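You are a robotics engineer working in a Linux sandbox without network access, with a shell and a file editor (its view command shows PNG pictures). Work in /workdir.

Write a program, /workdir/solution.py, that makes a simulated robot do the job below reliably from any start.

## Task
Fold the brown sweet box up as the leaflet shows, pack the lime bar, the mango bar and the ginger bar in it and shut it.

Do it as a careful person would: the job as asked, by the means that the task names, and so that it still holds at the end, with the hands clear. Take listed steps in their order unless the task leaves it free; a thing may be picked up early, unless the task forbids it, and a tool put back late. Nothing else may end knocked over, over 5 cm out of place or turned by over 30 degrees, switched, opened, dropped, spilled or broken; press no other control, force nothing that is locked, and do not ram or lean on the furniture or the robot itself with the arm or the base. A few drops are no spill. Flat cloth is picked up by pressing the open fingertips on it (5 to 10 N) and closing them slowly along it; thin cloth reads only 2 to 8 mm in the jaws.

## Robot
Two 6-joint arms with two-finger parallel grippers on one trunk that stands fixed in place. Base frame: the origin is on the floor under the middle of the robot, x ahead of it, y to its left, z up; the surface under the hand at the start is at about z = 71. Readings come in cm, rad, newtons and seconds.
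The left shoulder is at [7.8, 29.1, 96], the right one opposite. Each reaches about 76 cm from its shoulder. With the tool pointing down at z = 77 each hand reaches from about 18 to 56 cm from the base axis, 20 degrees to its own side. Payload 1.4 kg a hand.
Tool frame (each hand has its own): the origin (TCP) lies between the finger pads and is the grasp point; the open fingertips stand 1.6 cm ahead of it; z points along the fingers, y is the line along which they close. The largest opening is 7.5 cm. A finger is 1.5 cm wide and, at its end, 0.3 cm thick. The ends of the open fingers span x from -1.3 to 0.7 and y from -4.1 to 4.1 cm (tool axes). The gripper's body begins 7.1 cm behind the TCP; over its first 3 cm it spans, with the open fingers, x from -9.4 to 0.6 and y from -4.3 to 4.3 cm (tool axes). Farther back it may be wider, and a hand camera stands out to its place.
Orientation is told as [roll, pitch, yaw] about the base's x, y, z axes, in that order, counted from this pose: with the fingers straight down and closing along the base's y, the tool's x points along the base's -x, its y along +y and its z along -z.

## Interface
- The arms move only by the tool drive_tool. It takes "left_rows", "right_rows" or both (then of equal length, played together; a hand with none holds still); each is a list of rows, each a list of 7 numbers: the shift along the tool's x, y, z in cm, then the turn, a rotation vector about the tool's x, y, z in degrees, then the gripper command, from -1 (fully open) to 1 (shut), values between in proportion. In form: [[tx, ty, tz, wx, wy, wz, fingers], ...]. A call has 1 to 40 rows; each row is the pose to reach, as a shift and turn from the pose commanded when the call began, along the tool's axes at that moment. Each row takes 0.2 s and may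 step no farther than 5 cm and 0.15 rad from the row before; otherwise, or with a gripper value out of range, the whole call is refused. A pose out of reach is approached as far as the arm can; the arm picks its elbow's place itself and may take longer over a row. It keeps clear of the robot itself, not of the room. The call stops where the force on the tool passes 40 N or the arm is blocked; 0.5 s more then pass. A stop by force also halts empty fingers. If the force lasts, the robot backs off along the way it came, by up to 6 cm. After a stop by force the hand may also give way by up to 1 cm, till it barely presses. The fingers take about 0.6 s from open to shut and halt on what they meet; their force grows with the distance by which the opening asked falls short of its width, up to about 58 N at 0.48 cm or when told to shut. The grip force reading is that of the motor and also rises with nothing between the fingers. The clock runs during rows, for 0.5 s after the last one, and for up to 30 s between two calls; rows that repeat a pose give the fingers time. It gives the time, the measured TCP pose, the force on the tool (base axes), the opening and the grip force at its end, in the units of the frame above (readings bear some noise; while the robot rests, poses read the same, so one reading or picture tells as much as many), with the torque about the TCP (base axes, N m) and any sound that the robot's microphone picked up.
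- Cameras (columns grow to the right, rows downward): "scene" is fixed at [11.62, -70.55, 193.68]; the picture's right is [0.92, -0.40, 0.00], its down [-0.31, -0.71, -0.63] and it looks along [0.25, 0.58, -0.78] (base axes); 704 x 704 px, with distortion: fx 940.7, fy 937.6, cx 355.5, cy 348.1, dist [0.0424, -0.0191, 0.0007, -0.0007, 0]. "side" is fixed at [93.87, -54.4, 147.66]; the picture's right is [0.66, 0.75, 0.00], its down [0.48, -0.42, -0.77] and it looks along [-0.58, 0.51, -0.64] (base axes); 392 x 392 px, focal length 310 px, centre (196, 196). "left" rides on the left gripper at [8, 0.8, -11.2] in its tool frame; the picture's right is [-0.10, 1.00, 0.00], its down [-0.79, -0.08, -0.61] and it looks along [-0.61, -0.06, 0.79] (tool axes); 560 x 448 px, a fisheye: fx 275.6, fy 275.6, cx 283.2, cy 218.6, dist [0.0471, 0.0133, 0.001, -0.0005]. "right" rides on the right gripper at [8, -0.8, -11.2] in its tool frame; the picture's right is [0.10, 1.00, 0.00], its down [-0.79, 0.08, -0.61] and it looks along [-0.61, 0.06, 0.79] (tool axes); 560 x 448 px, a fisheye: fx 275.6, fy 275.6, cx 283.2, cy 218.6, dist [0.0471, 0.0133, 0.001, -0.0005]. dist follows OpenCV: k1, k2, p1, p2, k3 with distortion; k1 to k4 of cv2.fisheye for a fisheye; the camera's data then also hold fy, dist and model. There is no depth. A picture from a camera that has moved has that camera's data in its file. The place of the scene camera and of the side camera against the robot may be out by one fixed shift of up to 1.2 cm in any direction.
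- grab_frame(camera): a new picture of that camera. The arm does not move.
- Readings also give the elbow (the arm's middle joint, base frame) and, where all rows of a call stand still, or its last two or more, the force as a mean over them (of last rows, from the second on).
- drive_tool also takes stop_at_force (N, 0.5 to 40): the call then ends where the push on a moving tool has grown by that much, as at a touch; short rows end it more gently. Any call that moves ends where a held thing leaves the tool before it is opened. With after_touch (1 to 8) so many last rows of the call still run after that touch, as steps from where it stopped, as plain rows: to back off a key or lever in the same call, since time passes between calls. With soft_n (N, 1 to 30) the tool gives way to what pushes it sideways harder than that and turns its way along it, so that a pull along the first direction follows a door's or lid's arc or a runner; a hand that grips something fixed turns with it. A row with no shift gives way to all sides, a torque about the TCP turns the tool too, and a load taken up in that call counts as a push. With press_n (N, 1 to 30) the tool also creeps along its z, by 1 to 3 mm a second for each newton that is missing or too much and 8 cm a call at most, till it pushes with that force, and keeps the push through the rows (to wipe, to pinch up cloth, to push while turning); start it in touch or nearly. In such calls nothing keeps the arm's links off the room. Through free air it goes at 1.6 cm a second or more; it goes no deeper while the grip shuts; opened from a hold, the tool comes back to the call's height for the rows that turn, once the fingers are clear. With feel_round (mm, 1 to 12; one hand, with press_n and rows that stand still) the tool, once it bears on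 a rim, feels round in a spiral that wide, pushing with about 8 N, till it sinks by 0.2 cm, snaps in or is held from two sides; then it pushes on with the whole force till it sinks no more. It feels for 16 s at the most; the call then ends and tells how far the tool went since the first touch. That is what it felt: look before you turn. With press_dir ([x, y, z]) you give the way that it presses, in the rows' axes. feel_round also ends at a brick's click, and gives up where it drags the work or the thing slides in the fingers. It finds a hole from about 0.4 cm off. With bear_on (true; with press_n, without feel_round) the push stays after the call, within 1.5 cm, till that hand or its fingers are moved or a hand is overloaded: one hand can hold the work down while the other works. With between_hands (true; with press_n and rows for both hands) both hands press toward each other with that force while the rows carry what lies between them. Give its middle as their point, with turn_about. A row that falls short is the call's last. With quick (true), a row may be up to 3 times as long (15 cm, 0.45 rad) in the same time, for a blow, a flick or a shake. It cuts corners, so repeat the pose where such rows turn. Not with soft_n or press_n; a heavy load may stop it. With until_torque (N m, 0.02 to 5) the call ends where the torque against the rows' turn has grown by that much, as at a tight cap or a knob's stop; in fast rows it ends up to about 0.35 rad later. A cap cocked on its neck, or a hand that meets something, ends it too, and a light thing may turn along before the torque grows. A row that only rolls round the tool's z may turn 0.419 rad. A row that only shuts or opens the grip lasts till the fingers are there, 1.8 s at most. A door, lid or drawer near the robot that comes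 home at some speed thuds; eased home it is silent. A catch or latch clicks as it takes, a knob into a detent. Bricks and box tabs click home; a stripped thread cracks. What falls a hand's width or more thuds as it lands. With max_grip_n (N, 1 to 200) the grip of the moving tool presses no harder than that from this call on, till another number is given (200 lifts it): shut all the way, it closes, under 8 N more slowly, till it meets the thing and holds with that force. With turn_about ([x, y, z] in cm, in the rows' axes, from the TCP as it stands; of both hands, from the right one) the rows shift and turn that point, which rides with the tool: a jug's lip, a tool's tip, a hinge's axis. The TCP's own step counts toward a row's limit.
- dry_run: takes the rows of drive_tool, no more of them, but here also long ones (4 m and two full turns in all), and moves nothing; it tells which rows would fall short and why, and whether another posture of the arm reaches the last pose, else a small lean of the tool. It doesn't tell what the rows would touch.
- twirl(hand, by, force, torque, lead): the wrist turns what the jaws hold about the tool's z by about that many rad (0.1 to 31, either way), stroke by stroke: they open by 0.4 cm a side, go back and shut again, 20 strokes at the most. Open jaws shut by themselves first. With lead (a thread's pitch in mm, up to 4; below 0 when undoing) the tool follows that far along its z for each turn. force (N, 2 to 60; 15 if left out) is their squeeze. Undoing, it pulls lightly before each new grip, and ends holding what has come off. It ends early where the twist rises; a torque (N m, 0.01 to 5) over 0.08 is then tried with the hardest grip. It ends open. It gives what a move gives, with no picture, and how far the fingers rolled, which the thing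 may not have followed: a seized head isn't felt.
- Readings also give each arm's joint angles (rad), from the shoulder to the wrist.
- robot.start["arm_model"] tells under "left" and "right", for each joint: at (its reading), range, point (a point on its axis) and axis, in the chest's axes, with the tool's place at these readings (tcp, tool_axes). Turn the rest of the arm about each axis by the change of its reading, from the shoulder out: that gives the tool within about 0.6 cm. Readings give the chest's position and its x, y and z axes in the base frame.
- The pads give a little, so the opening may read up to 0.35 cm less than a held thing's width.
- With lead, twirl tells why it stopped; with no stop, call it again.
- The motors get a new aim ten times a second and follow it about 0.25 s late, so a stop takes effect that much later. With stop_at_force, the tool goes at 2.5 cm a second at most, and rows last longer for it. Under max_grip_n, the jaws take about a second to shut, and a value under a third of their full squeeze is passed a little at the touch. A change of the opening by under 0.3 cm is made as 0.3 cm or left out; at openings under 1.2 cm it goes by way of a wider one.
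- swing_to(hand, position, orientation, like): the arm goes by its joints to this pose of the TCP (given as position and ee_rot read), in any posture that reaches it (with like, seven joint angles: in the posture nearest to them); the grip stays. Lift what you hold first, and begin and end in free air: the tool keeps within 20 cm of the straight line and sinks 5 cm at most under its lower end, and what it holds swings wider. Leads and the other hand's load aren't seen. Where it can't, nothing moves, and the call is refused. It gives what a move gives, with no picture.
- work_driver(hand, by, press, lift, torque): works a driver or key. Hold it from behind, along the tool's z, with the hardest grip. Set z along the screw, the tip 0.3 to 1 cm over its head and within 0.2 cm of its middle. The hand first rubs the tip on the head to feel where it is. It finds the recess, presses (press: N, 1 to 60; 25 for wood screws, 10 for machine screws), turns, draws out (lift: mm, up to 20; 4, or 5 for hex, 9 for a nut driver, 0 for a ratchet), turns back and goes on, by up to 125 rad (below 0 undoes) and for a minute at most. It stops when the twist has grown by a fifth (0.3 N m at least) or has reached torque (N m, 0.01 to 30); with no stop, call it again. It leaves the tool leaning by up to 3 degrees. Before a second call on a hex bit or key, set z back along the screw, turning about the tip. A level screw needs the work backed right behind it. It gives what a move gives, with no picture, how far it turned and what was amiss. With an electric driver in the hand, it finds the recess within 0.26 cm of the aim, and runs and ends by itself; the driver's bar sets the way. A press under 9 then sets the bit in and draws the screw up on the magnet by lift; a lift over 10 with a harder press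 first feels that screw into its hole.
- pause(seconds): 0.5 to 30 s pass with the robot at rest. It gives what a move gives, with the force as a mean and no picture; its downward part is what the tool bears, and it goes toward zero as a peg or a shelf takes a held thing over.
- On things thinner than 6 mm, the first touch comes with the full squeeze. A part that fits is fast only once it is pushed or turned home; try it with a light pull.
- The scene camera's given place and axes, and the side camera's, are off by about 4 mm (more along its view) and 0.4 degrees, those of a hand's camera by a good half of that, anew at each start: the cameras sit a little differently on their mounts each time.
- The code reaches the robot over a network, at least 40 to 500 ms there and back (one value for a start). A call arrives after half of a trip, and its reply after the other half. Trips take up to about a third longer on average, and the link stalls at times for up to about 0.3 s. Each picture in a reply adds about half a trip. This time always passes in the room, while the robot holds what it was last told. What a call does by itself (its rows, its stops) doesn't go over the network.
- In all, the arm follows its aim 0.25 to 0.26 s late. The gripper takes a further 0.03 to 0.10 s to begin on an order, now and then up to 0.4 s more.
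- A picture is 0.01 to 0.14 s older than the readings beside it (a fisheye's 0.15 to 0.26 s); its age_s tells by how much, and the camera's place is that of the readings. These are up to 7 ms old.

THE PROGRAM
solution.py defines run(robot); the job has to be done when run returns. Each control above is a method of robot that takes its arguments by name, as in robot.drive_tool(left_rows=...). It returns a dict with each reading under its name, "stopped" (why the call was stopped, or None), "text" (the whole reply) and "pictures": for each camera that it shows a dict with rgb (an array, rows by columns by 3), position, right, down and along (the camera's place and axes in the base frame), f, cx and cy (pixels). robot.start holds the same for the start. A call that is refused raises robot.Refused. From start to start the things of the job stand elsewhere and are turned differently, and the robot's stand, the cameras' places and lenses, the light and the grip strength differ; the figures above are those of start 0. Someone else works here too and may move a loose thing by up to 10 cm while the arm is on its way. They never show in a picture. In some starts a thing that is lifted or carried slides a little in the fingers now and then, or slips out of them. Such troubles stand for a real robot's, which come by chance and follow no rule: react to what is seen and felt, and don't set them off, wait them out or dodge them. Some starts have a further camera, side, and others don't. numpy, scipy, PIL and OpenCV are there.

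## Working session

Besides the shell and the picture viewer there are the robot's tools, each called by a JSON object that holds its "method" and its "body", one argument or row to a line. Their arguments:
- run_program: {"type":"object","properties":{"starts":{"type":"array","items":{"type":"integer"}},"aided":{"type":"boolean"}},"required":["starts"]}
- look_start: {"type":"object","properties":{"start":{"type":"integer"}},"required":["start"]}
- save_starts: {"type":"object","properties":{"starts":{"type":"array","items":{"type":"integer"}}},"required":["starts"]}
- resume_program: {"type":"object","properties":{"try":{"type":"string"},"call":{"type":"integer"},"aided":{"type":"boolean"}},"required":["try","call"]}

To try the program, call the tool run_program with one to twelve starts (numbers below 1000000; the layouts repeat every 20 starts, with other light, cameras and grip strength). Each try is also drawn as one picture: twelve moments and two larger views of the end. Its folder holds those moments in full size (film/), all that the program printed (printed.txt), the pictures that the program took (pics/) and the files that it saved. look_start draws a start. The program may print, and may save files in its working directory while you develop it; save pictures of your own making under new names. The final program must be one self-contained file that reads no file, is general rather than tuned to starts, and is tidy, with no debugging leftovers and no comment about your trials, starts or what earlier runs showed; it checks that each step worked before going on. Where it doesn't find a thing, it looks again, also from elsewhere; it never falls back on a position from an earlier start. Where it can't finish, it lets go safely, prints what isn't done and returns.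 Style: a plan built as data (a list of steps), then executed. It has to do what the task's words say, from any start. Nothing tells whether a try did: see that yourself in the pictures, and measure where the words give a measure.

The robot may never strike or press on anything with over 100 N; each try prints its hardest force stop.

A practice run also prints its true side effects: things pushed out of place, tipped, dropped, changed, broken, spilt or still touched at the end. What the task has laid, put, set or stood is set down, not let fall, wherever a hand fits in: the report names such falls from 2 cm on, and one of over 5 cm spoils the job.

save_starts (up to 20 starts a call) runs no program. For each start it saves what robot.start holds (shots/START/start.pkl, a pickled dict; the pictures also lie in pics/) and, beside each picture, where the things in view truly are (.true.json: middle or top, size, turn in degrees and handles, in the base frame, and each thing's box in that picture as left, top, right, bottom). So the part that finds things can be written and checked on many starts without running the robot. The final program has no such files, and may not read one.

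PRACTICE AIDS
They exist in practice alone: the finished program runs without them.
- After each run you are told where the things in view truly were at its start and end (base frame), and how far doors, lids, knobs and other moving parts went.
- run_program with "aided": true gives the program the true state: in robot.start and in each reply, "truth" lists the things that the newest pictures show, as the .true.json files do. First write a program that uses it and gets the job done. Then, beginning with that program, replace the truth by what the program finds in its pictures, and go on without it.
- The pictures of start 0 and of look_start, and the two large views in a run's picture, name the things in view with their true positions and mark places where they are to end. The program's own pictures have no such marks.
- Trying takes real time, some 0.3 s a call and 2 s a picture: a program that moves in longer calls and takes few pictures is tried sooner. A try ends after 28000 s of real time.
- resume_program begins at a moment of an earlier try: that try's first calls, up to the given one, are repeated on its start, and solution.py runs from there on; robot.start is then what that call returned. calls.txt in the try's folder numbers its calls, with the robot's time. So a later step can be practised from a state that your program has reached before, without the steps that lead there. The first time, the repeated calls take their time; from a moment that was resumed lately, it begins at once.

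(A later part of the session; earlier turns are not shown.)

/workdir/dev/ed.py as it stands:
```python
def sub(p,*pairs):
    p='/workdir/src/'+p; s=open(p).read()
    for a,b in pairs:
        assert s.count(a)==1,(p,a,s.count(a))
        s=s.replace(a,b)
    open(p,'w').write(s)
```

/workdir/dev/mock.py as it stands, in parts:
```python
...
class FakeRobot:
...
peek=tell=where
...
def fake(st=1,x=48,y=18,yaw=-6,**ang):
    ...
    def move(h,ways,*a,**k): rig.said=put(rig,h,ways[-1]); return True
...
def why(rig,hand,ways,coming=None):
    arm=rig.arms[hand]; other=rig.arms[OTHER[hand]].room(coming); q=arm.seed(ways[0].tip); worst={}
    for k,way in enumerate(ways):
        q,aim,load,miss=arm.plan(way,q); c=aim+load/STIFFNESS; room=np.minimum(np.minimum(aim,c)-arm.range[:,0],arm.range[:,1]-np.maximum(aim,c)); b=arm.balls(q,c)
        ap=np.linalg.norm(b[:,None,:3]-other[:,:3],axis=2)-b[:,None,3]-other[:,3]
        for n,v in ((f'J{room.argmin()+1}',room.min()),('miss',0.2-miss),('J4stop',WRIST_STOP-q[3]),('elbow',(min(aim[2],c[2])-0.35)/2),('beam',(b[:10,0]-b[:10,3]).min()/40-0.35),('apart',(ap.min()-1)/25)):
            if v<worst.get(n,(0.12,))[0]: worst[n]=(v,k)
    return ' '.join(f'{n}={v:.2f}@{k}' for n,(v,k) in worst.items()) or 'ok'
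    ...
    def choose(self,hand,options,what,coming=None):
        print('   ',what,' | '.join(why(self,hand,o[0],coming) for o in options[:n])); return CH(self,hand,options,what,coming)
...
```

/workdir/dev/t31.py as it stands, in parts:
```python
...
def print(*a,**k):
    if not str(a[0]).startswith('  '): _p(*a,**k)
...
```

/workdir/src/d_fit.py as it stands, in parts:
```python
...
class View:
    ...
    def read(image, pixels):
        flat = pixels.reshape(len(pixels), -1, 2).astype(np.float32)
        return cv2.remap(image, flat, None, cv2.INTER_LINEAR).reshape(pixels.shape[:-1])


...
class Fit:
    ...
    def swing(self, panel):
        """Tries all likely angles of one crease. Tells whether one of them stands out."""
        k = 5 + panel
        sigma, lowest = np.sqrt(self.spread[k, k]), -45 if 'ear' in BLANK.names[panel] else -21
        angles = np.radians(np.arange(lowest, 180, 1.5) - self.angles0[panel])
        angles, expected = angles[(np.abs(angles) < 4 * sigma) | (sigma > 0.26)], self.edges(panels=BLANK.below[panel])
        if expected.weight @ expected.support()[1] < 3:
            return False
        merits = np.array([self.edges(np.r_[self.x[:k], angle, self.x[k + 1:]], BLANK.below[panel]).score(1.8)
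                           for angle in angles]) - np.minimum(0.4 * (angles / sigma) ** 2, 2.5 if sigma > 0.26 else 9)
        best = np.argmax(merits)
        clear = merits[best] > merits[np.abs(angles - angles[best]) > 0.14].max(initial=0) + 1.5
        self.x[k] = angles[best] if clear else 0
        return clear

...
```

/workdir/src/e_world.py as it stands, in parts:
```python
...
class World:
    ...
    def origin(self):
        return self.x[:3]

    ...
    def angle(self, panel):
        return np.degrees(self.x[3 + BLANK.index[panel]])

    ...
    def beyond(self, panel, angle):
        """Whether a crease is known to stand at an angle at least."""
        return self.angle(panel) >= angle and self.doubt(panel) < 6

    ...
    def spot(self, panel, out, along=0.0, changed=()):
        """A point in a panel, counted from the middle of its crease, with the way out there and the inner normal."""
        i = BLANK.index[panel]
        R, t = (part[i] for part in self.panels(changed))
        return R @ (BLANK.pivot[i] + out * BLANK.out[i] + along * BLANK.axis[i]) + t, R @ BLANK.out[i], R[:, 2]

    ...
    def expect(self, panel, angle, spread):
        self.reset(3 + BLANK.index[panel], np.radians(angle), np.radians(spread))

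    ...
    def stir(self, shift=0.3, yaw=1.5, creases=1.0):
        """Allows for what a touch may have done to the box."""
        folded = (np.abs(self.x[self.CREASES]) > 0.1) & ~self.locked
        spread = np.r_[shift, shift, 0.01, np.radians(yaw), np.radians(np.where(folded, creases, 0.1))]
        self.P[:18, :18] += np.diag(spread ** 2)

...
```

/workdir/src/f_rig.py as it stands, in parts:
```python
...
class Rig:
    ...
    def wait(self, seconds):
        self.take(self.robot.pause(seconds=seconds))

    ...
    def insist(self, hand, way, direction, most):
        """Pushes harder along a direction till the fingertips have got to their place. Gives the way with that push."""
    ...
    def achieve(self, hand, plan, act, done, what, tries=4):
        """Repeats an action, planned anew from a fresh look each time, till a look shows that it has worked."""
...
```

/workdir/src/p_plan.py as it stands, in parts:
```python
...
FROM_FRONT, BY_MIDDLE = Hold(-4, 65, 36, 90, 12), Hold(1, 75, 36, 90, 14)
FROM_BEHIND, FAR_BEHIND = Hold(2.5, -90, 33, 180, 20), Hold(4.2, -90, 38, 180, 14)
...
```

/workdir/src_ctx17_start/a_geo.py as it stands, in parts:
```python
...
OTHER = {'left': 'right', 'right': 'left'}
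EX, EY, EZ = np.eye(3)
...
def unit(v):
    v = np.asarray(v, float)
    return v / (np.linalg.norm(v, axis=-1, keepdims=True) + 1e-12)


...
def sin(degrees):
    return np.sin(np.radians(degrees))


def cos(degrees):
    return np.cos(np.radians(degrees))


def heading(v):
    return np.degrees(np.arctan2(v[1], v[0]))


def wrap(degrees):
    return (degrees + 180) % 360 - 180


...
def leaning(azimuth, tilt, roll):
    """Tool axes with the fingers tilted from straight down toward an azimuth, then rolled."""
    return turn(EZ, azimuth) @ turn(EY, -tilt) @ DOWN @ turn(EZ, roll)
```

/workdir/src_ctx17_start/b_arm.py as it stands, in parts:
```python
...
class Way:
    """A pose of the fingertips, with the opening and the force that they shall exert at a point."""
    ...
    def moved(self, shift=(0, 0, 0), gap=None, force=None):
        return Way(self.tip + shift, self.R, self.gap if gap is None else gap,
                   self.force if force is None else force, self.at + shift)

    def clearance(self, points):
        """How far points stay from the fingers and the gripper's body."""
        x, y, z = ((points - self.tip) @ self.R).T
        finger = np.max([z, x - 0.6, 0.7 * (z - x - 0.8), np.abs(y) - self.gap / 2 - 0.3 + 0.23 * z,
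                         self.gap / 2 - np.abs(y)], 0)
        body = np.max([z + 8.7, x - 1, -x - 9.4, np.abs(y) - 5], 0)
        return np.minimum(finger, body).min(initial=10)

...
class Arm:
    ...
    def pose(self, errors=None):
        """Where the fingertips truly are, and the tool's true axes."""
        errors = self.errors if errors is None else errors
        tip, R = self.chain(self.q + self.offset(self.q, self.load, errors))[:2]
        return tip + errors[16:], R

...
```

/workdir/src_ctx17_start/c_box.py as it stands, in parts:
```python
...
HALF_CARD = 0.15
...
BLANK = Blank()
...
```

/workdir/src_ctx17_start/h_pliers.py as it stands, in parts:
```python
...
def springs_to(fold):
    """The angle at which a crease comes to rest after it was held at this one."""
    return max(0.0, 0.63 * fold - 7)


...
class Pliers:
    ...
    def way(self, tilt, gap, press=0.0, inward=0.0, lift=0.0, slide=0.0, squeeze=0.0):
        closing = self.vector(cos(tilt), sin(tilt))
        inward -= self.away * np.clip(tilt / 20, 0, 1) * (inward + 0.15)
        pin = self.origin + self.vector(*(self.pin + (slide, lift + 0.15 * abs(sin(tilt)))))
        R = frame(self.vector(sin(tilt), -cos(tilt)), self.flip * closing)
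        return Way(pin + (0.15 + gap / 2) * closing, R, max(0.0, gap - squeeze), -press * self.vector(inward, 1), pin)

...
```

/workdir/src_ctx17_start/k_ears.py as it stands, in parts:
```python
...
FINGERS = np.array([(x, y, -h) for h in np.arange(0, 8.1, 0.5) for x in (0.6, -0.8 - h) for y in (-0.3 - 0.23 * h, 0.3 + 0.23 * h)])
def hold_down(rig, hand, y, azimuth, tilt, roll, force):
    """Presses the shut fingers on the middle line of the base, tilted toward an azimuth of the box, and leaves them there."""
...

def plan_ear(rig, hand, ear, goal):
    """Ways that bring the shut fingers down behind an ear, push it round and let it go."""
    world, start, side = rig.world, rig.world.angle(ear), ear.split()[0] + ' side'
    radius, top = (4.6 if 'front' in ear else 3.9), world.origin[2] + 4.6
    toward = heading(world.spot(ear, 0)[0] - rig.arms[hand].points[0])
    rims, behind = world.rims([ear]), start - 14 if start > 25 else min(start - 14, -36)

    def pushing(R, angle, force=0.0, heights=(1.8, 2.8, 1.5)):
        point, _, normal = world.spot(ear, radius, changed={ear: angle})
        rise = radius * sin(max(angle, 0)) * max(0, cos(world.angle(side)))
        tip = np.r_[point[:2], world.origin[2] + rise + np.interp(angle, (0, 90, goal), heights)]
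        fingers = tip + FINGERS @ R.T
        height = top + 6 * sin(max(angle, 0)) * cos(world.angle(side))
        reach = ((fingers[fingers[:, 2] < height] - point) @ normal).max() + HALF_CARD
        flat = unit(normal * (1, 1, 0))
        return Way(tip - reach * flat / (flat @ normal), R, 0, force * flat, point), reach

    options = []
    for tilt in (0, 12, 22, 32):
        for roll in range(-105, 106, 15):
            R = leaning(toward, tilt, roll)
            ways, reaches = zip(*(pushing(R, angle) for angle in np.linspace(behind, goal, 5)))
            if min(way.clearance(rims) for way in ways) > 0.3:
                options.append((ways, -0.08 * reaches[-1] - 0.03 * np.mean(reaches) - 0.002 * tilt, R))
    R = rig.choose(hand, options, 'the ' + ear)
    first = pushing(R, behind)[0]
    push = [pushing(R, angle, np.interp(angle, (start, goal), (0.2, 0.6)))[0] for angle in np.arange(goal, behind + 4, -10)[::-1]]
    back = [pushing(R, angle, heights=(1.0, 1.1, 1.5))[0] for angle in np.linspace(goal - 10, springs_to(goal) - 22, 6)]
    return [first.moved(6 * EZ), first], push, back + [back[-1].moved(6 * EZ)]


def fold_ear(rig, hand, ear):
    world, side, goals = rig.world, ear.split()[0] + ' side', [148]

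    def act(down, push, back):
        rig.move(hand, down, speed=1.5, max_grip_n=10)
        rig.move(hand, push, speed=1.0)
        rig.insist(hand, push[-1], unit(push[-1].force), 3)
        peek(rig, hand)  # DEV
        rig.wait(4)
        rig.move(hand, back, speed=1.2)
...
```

View /workdir/v/a.png

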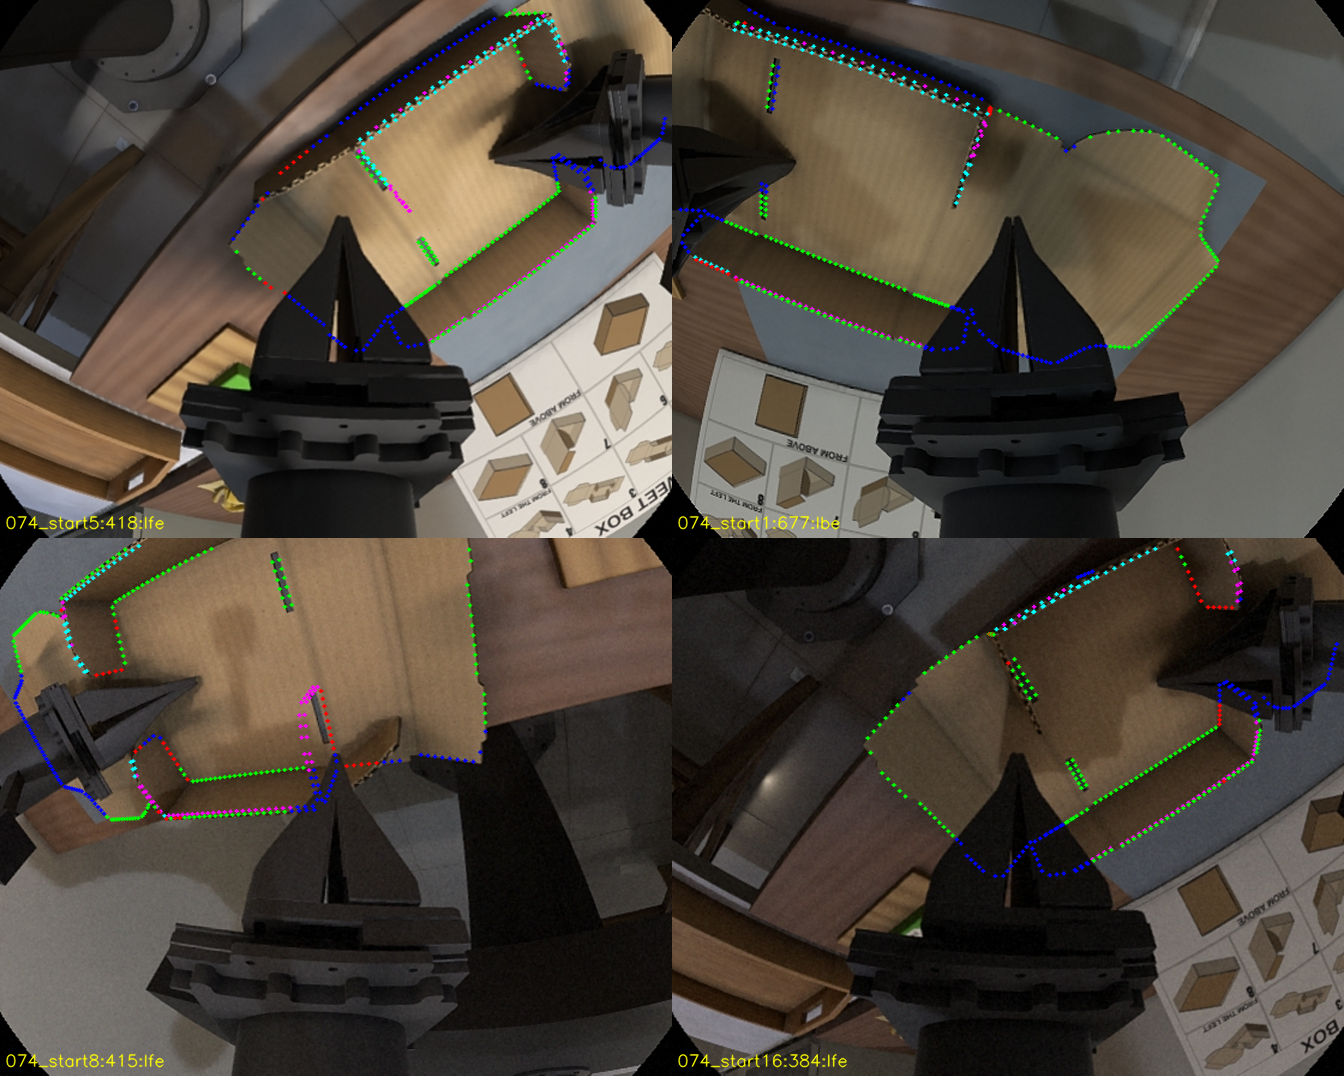

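```bash
cd /workdir; python3 - <<'EOF'
import sys; sys.path.insert(0,'dev')
from ed import sub
sub('d_fit.py',('''        sigma, lowest = np.sqrt(self.spread[k, k]), -45 if 'ear' in BLANK.names[panel] else -21
        angles = np.radians(np.arange(lowest, 180, 1.5) - self.angles0[panel])
''','''        sigma, span = np.sqrt(self.spread[k, k]), (-45, 135) if 'ear' in BLANK.names[panel] else (-21, 160)
        angles = np.radians(np.arange(*span, 1.5) - self.angles0[panel])
'''))
s=open('src/k_ears.py').read()
a=s.index('def plan_ear')
s=s[:a]+'''def plan_ear(rig, hand, ear, goal):
    """Ways that bring the shut fingers down behind an ear, push it round and let it go.

    A fresh crease gets a short stroke of its own with the very fingertips: pushed higher up, it tips the side over and jams.
    """
    world, start, side = rig.world, rig.world.angle(ear), ear.split()[0] + ' side'
    radius, top = (4.6 if 'front' in ear else 3.9), world.origin[2] + 4.6
    toward = heading(world.spot(ear, 0)[0] - rig.arms[hand].points[0])
    rims, behind = world.rims([ear]), start - 14 if world.beyond(ear, 18) else min(start - 14, -36)
    goal, crux, heights = (goal, goal, (1.8, 2.8, 1.5)) if start > 18 else (62, 10, (1.3, 1.9, 1.9))

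    def pushing(R, angle, force=0.0, heights=heights):
        point, _, normal = world.spot(ear, radius, changed={ear: angle})
        rise = radius * sin(max(angle, 0)) * max(0, cos(world.angle(side)))
        tip = np.r_[point[:2], world.origin[2] + rise + np.interp(angle, (0, 90, 148), heights)]
        fingers = tip + FINGERS @ R.T
        height = top + 6 * sin(max(angle, 0)) * cos(world.angle(side))
        reach = ((fingers[fingers[:, 2] < height] - point) @ normal).max() + HALF_CARD
        flat = unit(normal * (1, 1, 0))
        return Way(tip - reach * flat / (flat @ normal), R, 0, force * flat, point), reach

    options = []
    for tilt in (0, 12, 22, 32):
        for roll in range(-105, 106, 15):
            R = leaning(toward, tilt, roll)
            ways, reaches = zip(*(pushing(R, angle) for angle in np.linspace(behind, goal, 5)))
            if min(way.clearance(rims) for way in ways) > 0.3:
                options.append((ways, -0.08 * pushing(R, crux)[1] - 0.03 * np.mean(reaches) - 0.002 * tilt, R))
    R = rig.choose(hand, options, 'the ' + ear)
    rig.dbg = R, pushing  # DEV
    first = pushing(R, behind)[0]
    push = [pushing(R, angle, np.interp(angle, (start, goal), (0.2, 0.6)))[0] for angle in np.arange(goal, behind + 4, -10)[::-1]]
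    back = [pushing(R, angle, heights=(1.0, 1.1, 1.5))[0] for angle in np.linspace(goal - 10, springs_to(goal) - 22, 6)]
    return [first.moved(6 * EZ), first], push, back + [back[-1].moved(6 * EZ)], goal


def fold_ear(rig, hand, ear):
    world, side, goals = rig.world, ear.split()[0] + ' side', [148]

    def act(down, push, back, goal):
        rig.move(hand, down, speed=1.5, max_grip_n=10)
        rig.move(hand, push, speed=1.0)
        rig.insist(hand, push[-1], unit(push[-1].force), 3)
        short = np.linalg.norm((rig.arms[hand].pose()[0] - push[-1].tip)[:2])
        print('    goal', goal, 'short', short.round(1), end=''); peek(rig, hand)  # DEV
        rig.wait(4)
        rig.move(hand, back, speed=1.2)
        world.stir()
        world.expect(ear, springs_to(goal) if short < 1.5 else 10, 20)
        world.expect(side, world.angle(side) - 1, 3.5)
        goals.append(goals[-1] + 6 * (goal > 90 and short < 1.5))

    rig.achieve(hand, lambda: plan_ear(rig, hand, ear, goals[-1]), act, lambda: world.beyond(ear, 79), f'the {ear} does not stay folded', 5)
'''
open('src/k_ears.py','w').write(s)
EOF
cat > dev/t40.py <<'EOF'
exec(open('/workdir/dev/mock.py').read())
for (x,y,yaw) in ((40.5,17.5,-10),(39.3,17.5,-5),(42.3,18.5,-14),(40.5,15.5,-10)):
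  print(x,y,yaw)
  for hand,ear,hold in (('left','left back ear',FROM_FRONT),('left','right back ear',FROM_FRONT),('right','left front ear',FROM_BEHIND),('right','right front ear',FROM_BEHIND)):
    out=[]
    for a0 in (-5,30):
        rig=fake(1,x,y,yaw,left_side=86,right_side=80,inner_wall=27); w=rig.world
        if 'front' in ear: w.expect('left back ear',86,1); w.expect('right back ear',86,1)
        if ear=='right front ear': w.expect('left front ear',86,1)
        if ear=='right back ear': w.expect('left back ear',86,1)
        w.expect(ear,a0,1); hold_down(rig,OTHER[hand],*hold)
        try: p=plan_ear(rig,hand,ear,148)
        except Failed as e: out.append(str(e)); continue
        R,pu=rig.dbg; w.expect(ear.split()[0]+' side',90,1); n=w.spot(ear,4,changed={ear:10})[2]; F=FINGERS@R.T; over=(F[F[:,2]<3]@n).max()-(F[:4]@n).max()
        out.append(f"tilt {np.degrees(np.arccos(-R[2,2])):.0f} x {wrap(heading(R[:,0])-w.yaw):.0f} over {over:.1f} reach {pu(R,p[3])[1]:.1f} {why(rig,hand,p[0]+p[1]+p[2][:-1])}")
    print('  ',ear,' | '.join(out))
EOF
python3 dev/t40.py
```

```text
40.5 17.5 -10
   left back ear tilt 12 x -89 over 0.0 reach 0.8 ok | tilt 0 x -164 over 2.5 reach 1.0 ok
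   right back ear tilt 0 x -149 over 0.2 reach 1.1 J4stop=0.02@0 elbow=0.05@0 | tilt 0 x -74 over 0.8 reach 1.3 ok
   left front ear tilt 12 x -80 over 0.4 reach 2.4 ok | tilt 22 x 145 over 2.0 reach 0.8 apart=0.08@14
   right front ear tilt 22 x 171 over 0.6 reach 0.8 elbow=0.11@0 | tilt 32 x 156 over 1.1 reach 1.3 ok
39.3 17.5 -5
   left back ear tilt 12 x -96 over 0.0 reach 0.8 beam=0.12@1 | tilt 0 x -156 over 2.4 reach 0.9 ok
   right back ear tilt 0 x -169 over 0.0 reach 1.2 ok | tilt 0 x -79 over 0.6 reach 1.3 apart=0.10@14
   left front ear tilt 12 x -70 over 0.3 reach 2.1 beam=0.12@0 | tilt 22 x 141 over 1.8 reach 0.8 apart=0.10@14
   right front ear tilt 22 x 167 over 0.6 reach 0.9 elbow=0.03@0 | tilt 32 x 152 over 1.3 reach 1.1 apart=0.11@14
42.3 18.5 -14
   left back ear tilt 12 x -96 over 0.1 reach 1.0 ok | tilt 0 x -156 over 2.4 reach 0.9 ok
   right back ear tilt 0 x -84 over 0.6 reach 1.1 J4stop=0.02@0 elbow=0.05@0 | tilt 0 x -69 over 1.0 reach 1.2 ok
   left front ear tilt 12 x -77 over 0.4 reach 2.3 ok | tilt 32 x 150 over 2.3 reach 0.8 beam=0.12@0 apart=0.11@14
   right front ear tilt 22 x 161 over 0.6 reach 0.8 elbow=0.11@0 | tilt 32 x 160 over 0.9 reach 1.5 ok
40.5 15.5 -10
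   left back ear tilt 12 x -93 over 0.0 reach 0.8 ok | tilt 0 x -153 over 2.3 reach 0.8 ok
   right back ear tilt 0 x -137 over 0.3 reach 1.0 J4stop=0.08@0 elbow=0.11@0 | tilt 0 x -77 over 0.7 reach 1.3 apart=0.11@14
   left front ear tilt 12 x -81 over 0.3 reach 2.4 ok | tilt 22 x 144 over 2.0 reach 0.8 apart=0.09@14
   right front ear tilt 12 x 142 over 0.6 reach 0.8 elbow=0.03@0 | tilt 32 x 155 over 1.1 reach 1.3 ok
```

```bash
cd /workdir && ls src && wc -l src/*.py && ls runs | tail -8
```

```text
a_geo.py
b_arm.py
c_box.py
d_fit.py
e_world.py
f_rig.py
h_pliers.py
j_slide.py
k_ears.py
l_front.py
m_lid.py
n_bars.py
o_shut.py
p_plan.py
    76 src/a_geo.py
   212 src/b_arm.py
   131 src/c_box.py
   254 src/d_fit.py
   150 src/e_world.py
   265 src/f_rig.py
   237 src/h_pliers.py
    74 src/j_slide.py
    87 src/k_ears.py
   246 src/l_front.py
    85 src/m_lid.py
   201 src/n_bars.py
   102 src/o_shut.py
    97 src/p_plan.py
  2217 total
074_start17
074_start18
074_start5
074_start7
074_start8
075_start10
076_start16
077_start5
```

```bash
cd /workdir && cat src/p_plan.py && cat src/k_ears.py
```

```text
# ---------------------------------------------------------------- the plan

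def find_box(rig):
    rig.world.update('left', rig.world.view('left', rig.robot.start['pictures']['left']))
    rig.survey('left')


Place = namedtuple('Place', 'x y yaw slack twist', defaults=(2.2, 6))
Hold = namedtuple('Hold', 'y azimuth tilt roll force')
Step = namedtuple('Step', 'what hand action arguments place hold cases', defaults=((), None, None, ()))

IN_REACH, FOR_SIDES, FOR_FRONT = Place(45.2, 17.5, 0, 2.8, 90), Place(40.5, 17.5, -10), Place(42.3, 10.5, -10, 1.6)
FOR_WING, FOR_LID = Place(40, 10.5, -10), Place(42, 11.5, -13)
FROM_FRONT, BY_MIDDLE = Hold(-4, 65, 36, 90, 12), Hold(1, 75, 36, 90, 14)
FROM_BEHIND, FAR_BEHIND = Hold(2.5, -90, 33, 180, 20), Hold(4.2, -90, 38, 180, 14)

# Each step: the hand that works, where the box has to stand for it, how the other hand holds its base down,
# and how the creases may stand after a failure.
PLAN = [
    Step('find the blank', 'left', find_box),
    Step('fold the left side up', 'left', fold_flap, ('left side', 68, 138), IN_REACH),
    Step('press the left side over', 'left', press_side, ('left side', 153), FOR_SIDES),
    Step('start the crease of the inner wall', 'left', fold_flap, ('inner wall', 24, 56), FOR_SIDES),
    Step('fold the right side up', 'left', fold_flap, ('right side', 68, 138), FOR_SIDES),
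    Step('press the right side over', 'left', press_side, ('right side', 142), FOR_SIDES),
    Step('look with the right hand', 'right', Rig.survey, ('right',), FOR_SIDES),
    Step('fold the left back ear in', 'left', fold_ear, ('left', 'left back ear'), FOR_SIDES, FROM_FRONT),
    Step('fold the right back ear in', 'left', fold_ear, ('left', 'right back ear'), FOR_SIDES, FROM_FRONT),
    Step('fold the left front ear in', 'right', fold_ear, ('right', 'left front ear'), FOR_SIDES, FROM_BEHIND),
    Step('fold the right front ear in', 'right', fold_ear, ('right', 'right front ear'), FOR_SIDES, FROM_BEHIND),
    Step('crease the inner wall', 'right', crease_inner_wall, (), FOR_SIDES, FROM_BEHIND),
    Step('crease the front wall', 'right', crease_front_wall, (), FOR_SIDES, FROM_BEHIND),
    Step('fold the front wall up', 'right', raise_front, (), FOR_SIDES, FROM_BEHIND),
    Step('stand the right side upright', 'left', press_side, ('right side', 90), FOR_FRONT),
    Step('roll the front wall into its slots', 'right', latch_front, (), FOR_FRONT, FAR_BEHIND),
    Step('fold the right wing in', 'left', fold_flap, ('right lid wing', 85, 166), FOR_WING),
    Step('fold the left wing in', 'left', fold_flap, ('left lid wing', 85, 166), FOR_LID),
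    Step('fold the flap of the lid in', 'left', fold_flap, ('lid flap', 54, 113), FOR_LID),
    Step('crease the back wall', 'left', lift_lid, (), FOR_LID, BY_MIDDLE),
    Step('fold the back wall up', 'left', raise_back, (), FOR_LID, BY_MIDDLE),
    Step('pack the lime bar', 'right', pack_bar, ('lime', 4.4), FOR_LID),
    Step('pack the mango bar', 'right', pack_bar, ('mango', 0), FOR_LID),
    Step('pack the ginger bar', 'right', pack_bar, ('ginger', -4.4), FOR_LID),
    Step('shut the box', 'right', shut_box, (), FOR_LID, cases=LID_CASES),
]


def prepare(rig, step, before):
    """Brings the box to its place for a step, and the idle hand to its post."""
    idle = OTHER[step.hand]
    if rig.holds and step.hold == before.hold:
        return
    for holder in list(rig.holds):
        rig.park(OTHER[holder])
        rig.lift_off(holder, 9)
    if rig.place:
        place_box(rig)
    if step.hold:
        rig.park(step.hand)
        hold_down(rig, idle, *step.hold)
    else:
        rig.park(idle)


def clear_hands(rig):
    for hand in sorted(HANDS, key=lambda hand: hand in rig.holds):
        clear_hand(rig, hand)


def carry_out(rig, step, before):
    """Does a step. After a failure it clears the hands, looks at the box anew and sets it straight. Tells whether it worked."""
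    rig.place = step.place
    for attempt in range(3):
        try:
            if attempt > 0:
                rig.world.stir(1, 4, 3)
                rig.survey('left', step.cases)
                rig.place = step.place and step.place._replace(slack=0.6 * step.place.slack, twist=0.7 * step.place.twist)
            prepare(rig, step, before)
            step.action(rig, *step.arguments)
            return True
        except (Failed, rig.robot.Refused) as trouble:
            print(f'{step.what}: {trouble}')
            clear_hands(rig)
    return False


def run(robot):
    rig = Rig(robot)
    for number, step in enumerate(PLAN):
        if not carry_out(rig, step, PLAN[number - 1]):
            print('Not done:', '; '.join(left.what for left in PLAN[number:]))
            return
        print('Done:', step.what)
    clear_hands(rig)


# ---------------------------------------------------------------- pushing with one hand while the other holds

FINGERS = np.array([(x, y, -h) for h in np.arange(0, 8.1, 0.5) for x in (0.6, -0.8 - h) for y in (-0.3 - 0.23 * h, 0.3 + 0.23 * h)])


def hold_down(rig, hand, y, azimuth, tilt, roll, force):
    """Presses the shut fingers on the middle line of the base, tilted toward an azimuth of the box, and leaves them there."""
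    world = rig.world

    def plan():
        point, rims, options = world.at(0, y, HALF_CARD), world.rims(), []
        for more_azimuth in (0, -8, 8, -16, 16, -24, 24):
            for more_tilt in (0, -5, -10):
                R = leaning(world.yaw + azimuth + more_azimuth, tilt + more_tilt, roll)
                way = Way(point - min(FINGERS[:4] @ R.T, key=lambda corner: corner[2]), R, 0, at=point)
                ways = [way.moved(7 * EZ), way.moved(EZ), way.moved(-0.3 * EZ), way.moved(force=-force / 2 * EZ),
                        way.moved(force=-force * EZ)]
                if way.clearance(rims) > 0.6:
                    options.append((ways[::4], -0.002 * abs(more_azimuth) - 0.006 * abs(more_tilt), ways))
        return [rig.choose(hand, options, 'the base')]

    ways, = rig.approach(hand, plan)
    rig.move(hand, ways[:2], max_grip_n=10)
    for share in (1, 0.75, 0.55):
        pressing = [way.moved(force=share * way.force) for way in ways[2:]]
        if rig.move(hand, pressing, speed=0.8):
            rig.holds[hand] = pressing[-1]
            where(rig, hand, 'hold')  # DEV
            return
    raise Failed(f'the {hand} hand cannot hold the box down')


def plan_ear(rig, hand, ear, goal):
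    """Ways that bring the shut fingers down behind an ear, push it round and let it go.

    A fresh crease gets a short stroke of its own with the very fingertips: pushed higher up, it tips the side over and jams.
    """
    world, start, side = rig.world, rig.world.angle(ear), ear.split()[0] + ' side'
    radius, top = (4.6 if 'front' in ear else 3.9), world.origin[2] + 4.6
    toward = heading(world.spot(ear, 0)[0] - rig.arms[hand].points[0])
    rims, behind = world.rims([ear]), start - 14 if world.beyond(ear, 18) else min(start - 14, -36)
    goal, crux, heights = (goal, goal, (1.8, 2.8, 1.5)) if start > 18 else (62, 10, (1.3, 1.9, 1.9))

    def pushing(R, angle, force=0.0, heights=heights):
        point, _, normal = world.spot(ear, radius, changed={ear: angle})
        rise = radius * sin(max(angle, 0)) * max(0, cos(world.angle(side)))
        tip = np.r_[point[:2], world.origin[2] + rise + np.interp(angle, (0, 90, 148), heights)]
        fingers = tip + FINGERS @ R.T
        height = top + 6 * sin(max(angle, 0)) * cos(world.angle(side))
        reach = ((fingers[fingers[:, 2] < height] - point) @ normal).max() + HALF_CARD
        flat = unit(normal * (1, 1, 0))
        return Way(tip - reach * flat / (flat @ normal), R, 0, force * flat, point), reach

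    options = []
    for tilt in (0, 12, 22, 32):
        for roll in range(-105, 106, 15):
            R = leaning(toward, tilt, roll)
            ways, reaches = zip(*(pushing(R, angle) for angle in np.linspace(behind, goal, 5)))
            if min(way.clearance(rims) for way in ways) > 0.3:
                options.append((ways, -0.08 * pushing(R, crux)[1] - 0.03 * np.mean(reaches) - 0.002 * tilt, R))
    R = rig.choose(hand, options, 'the ' + ear)
    rig.dbg = R, pushing  # DEV
    first = pushing(R, behind)[0]
    push = [pushing(R, angle, np.interp(angle, (start, goal), (0.2, 0.6)))[0] for angle in np.arange(goal, behind + 4, -10)[::-1]]
    back = [pushing(R, angle, heights=(1.0, 1.1, 1.5))[0] for angle in np.linspace(goal - 10, springs_to(goal) - 22, 6)]
    return [first.moved(6 * EZ), first], push, back + [back[-1].moved(6 * EZ)], goal


def fold_ear(rig, hand, ear):
    world, side, goals = rig.world, ear.split()[0] + ' side', [148]

    def act(down, push, back, goal):
        rig.move(hand, down, speed=1.5, max_grip_n=10)
        rig.move(hand, push, speed=1.0)
        rig.insist(hand, push[-1], unit(push[-1].force), 3)
        short = np.linalg.norm((rig.arms[hand].pose()[0] - push[-1].tip)[:2])
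        print('    goal', goal, 'short', short.round(1), end=''); peek(rig, hand)  # DEV
        rig.wait(4)
        rig.move(hand, back, speed=1.2)
        world.stir()
        world.expect(ear, springs_to(goal) if short < 1.5 else 10, 20)
        world.expect(side, world.angle(side) - 1, 3.5)
        goals.append(goals[-1] + 6 * (goal > 90 and short < 1.5))

    rig.achieve(hand, lambda: plan_ear(rig, hand, ear, goals[-1]), act, lambda: world.beyond(ear, 79), f'the {ear} does not stay folded', 5)
```

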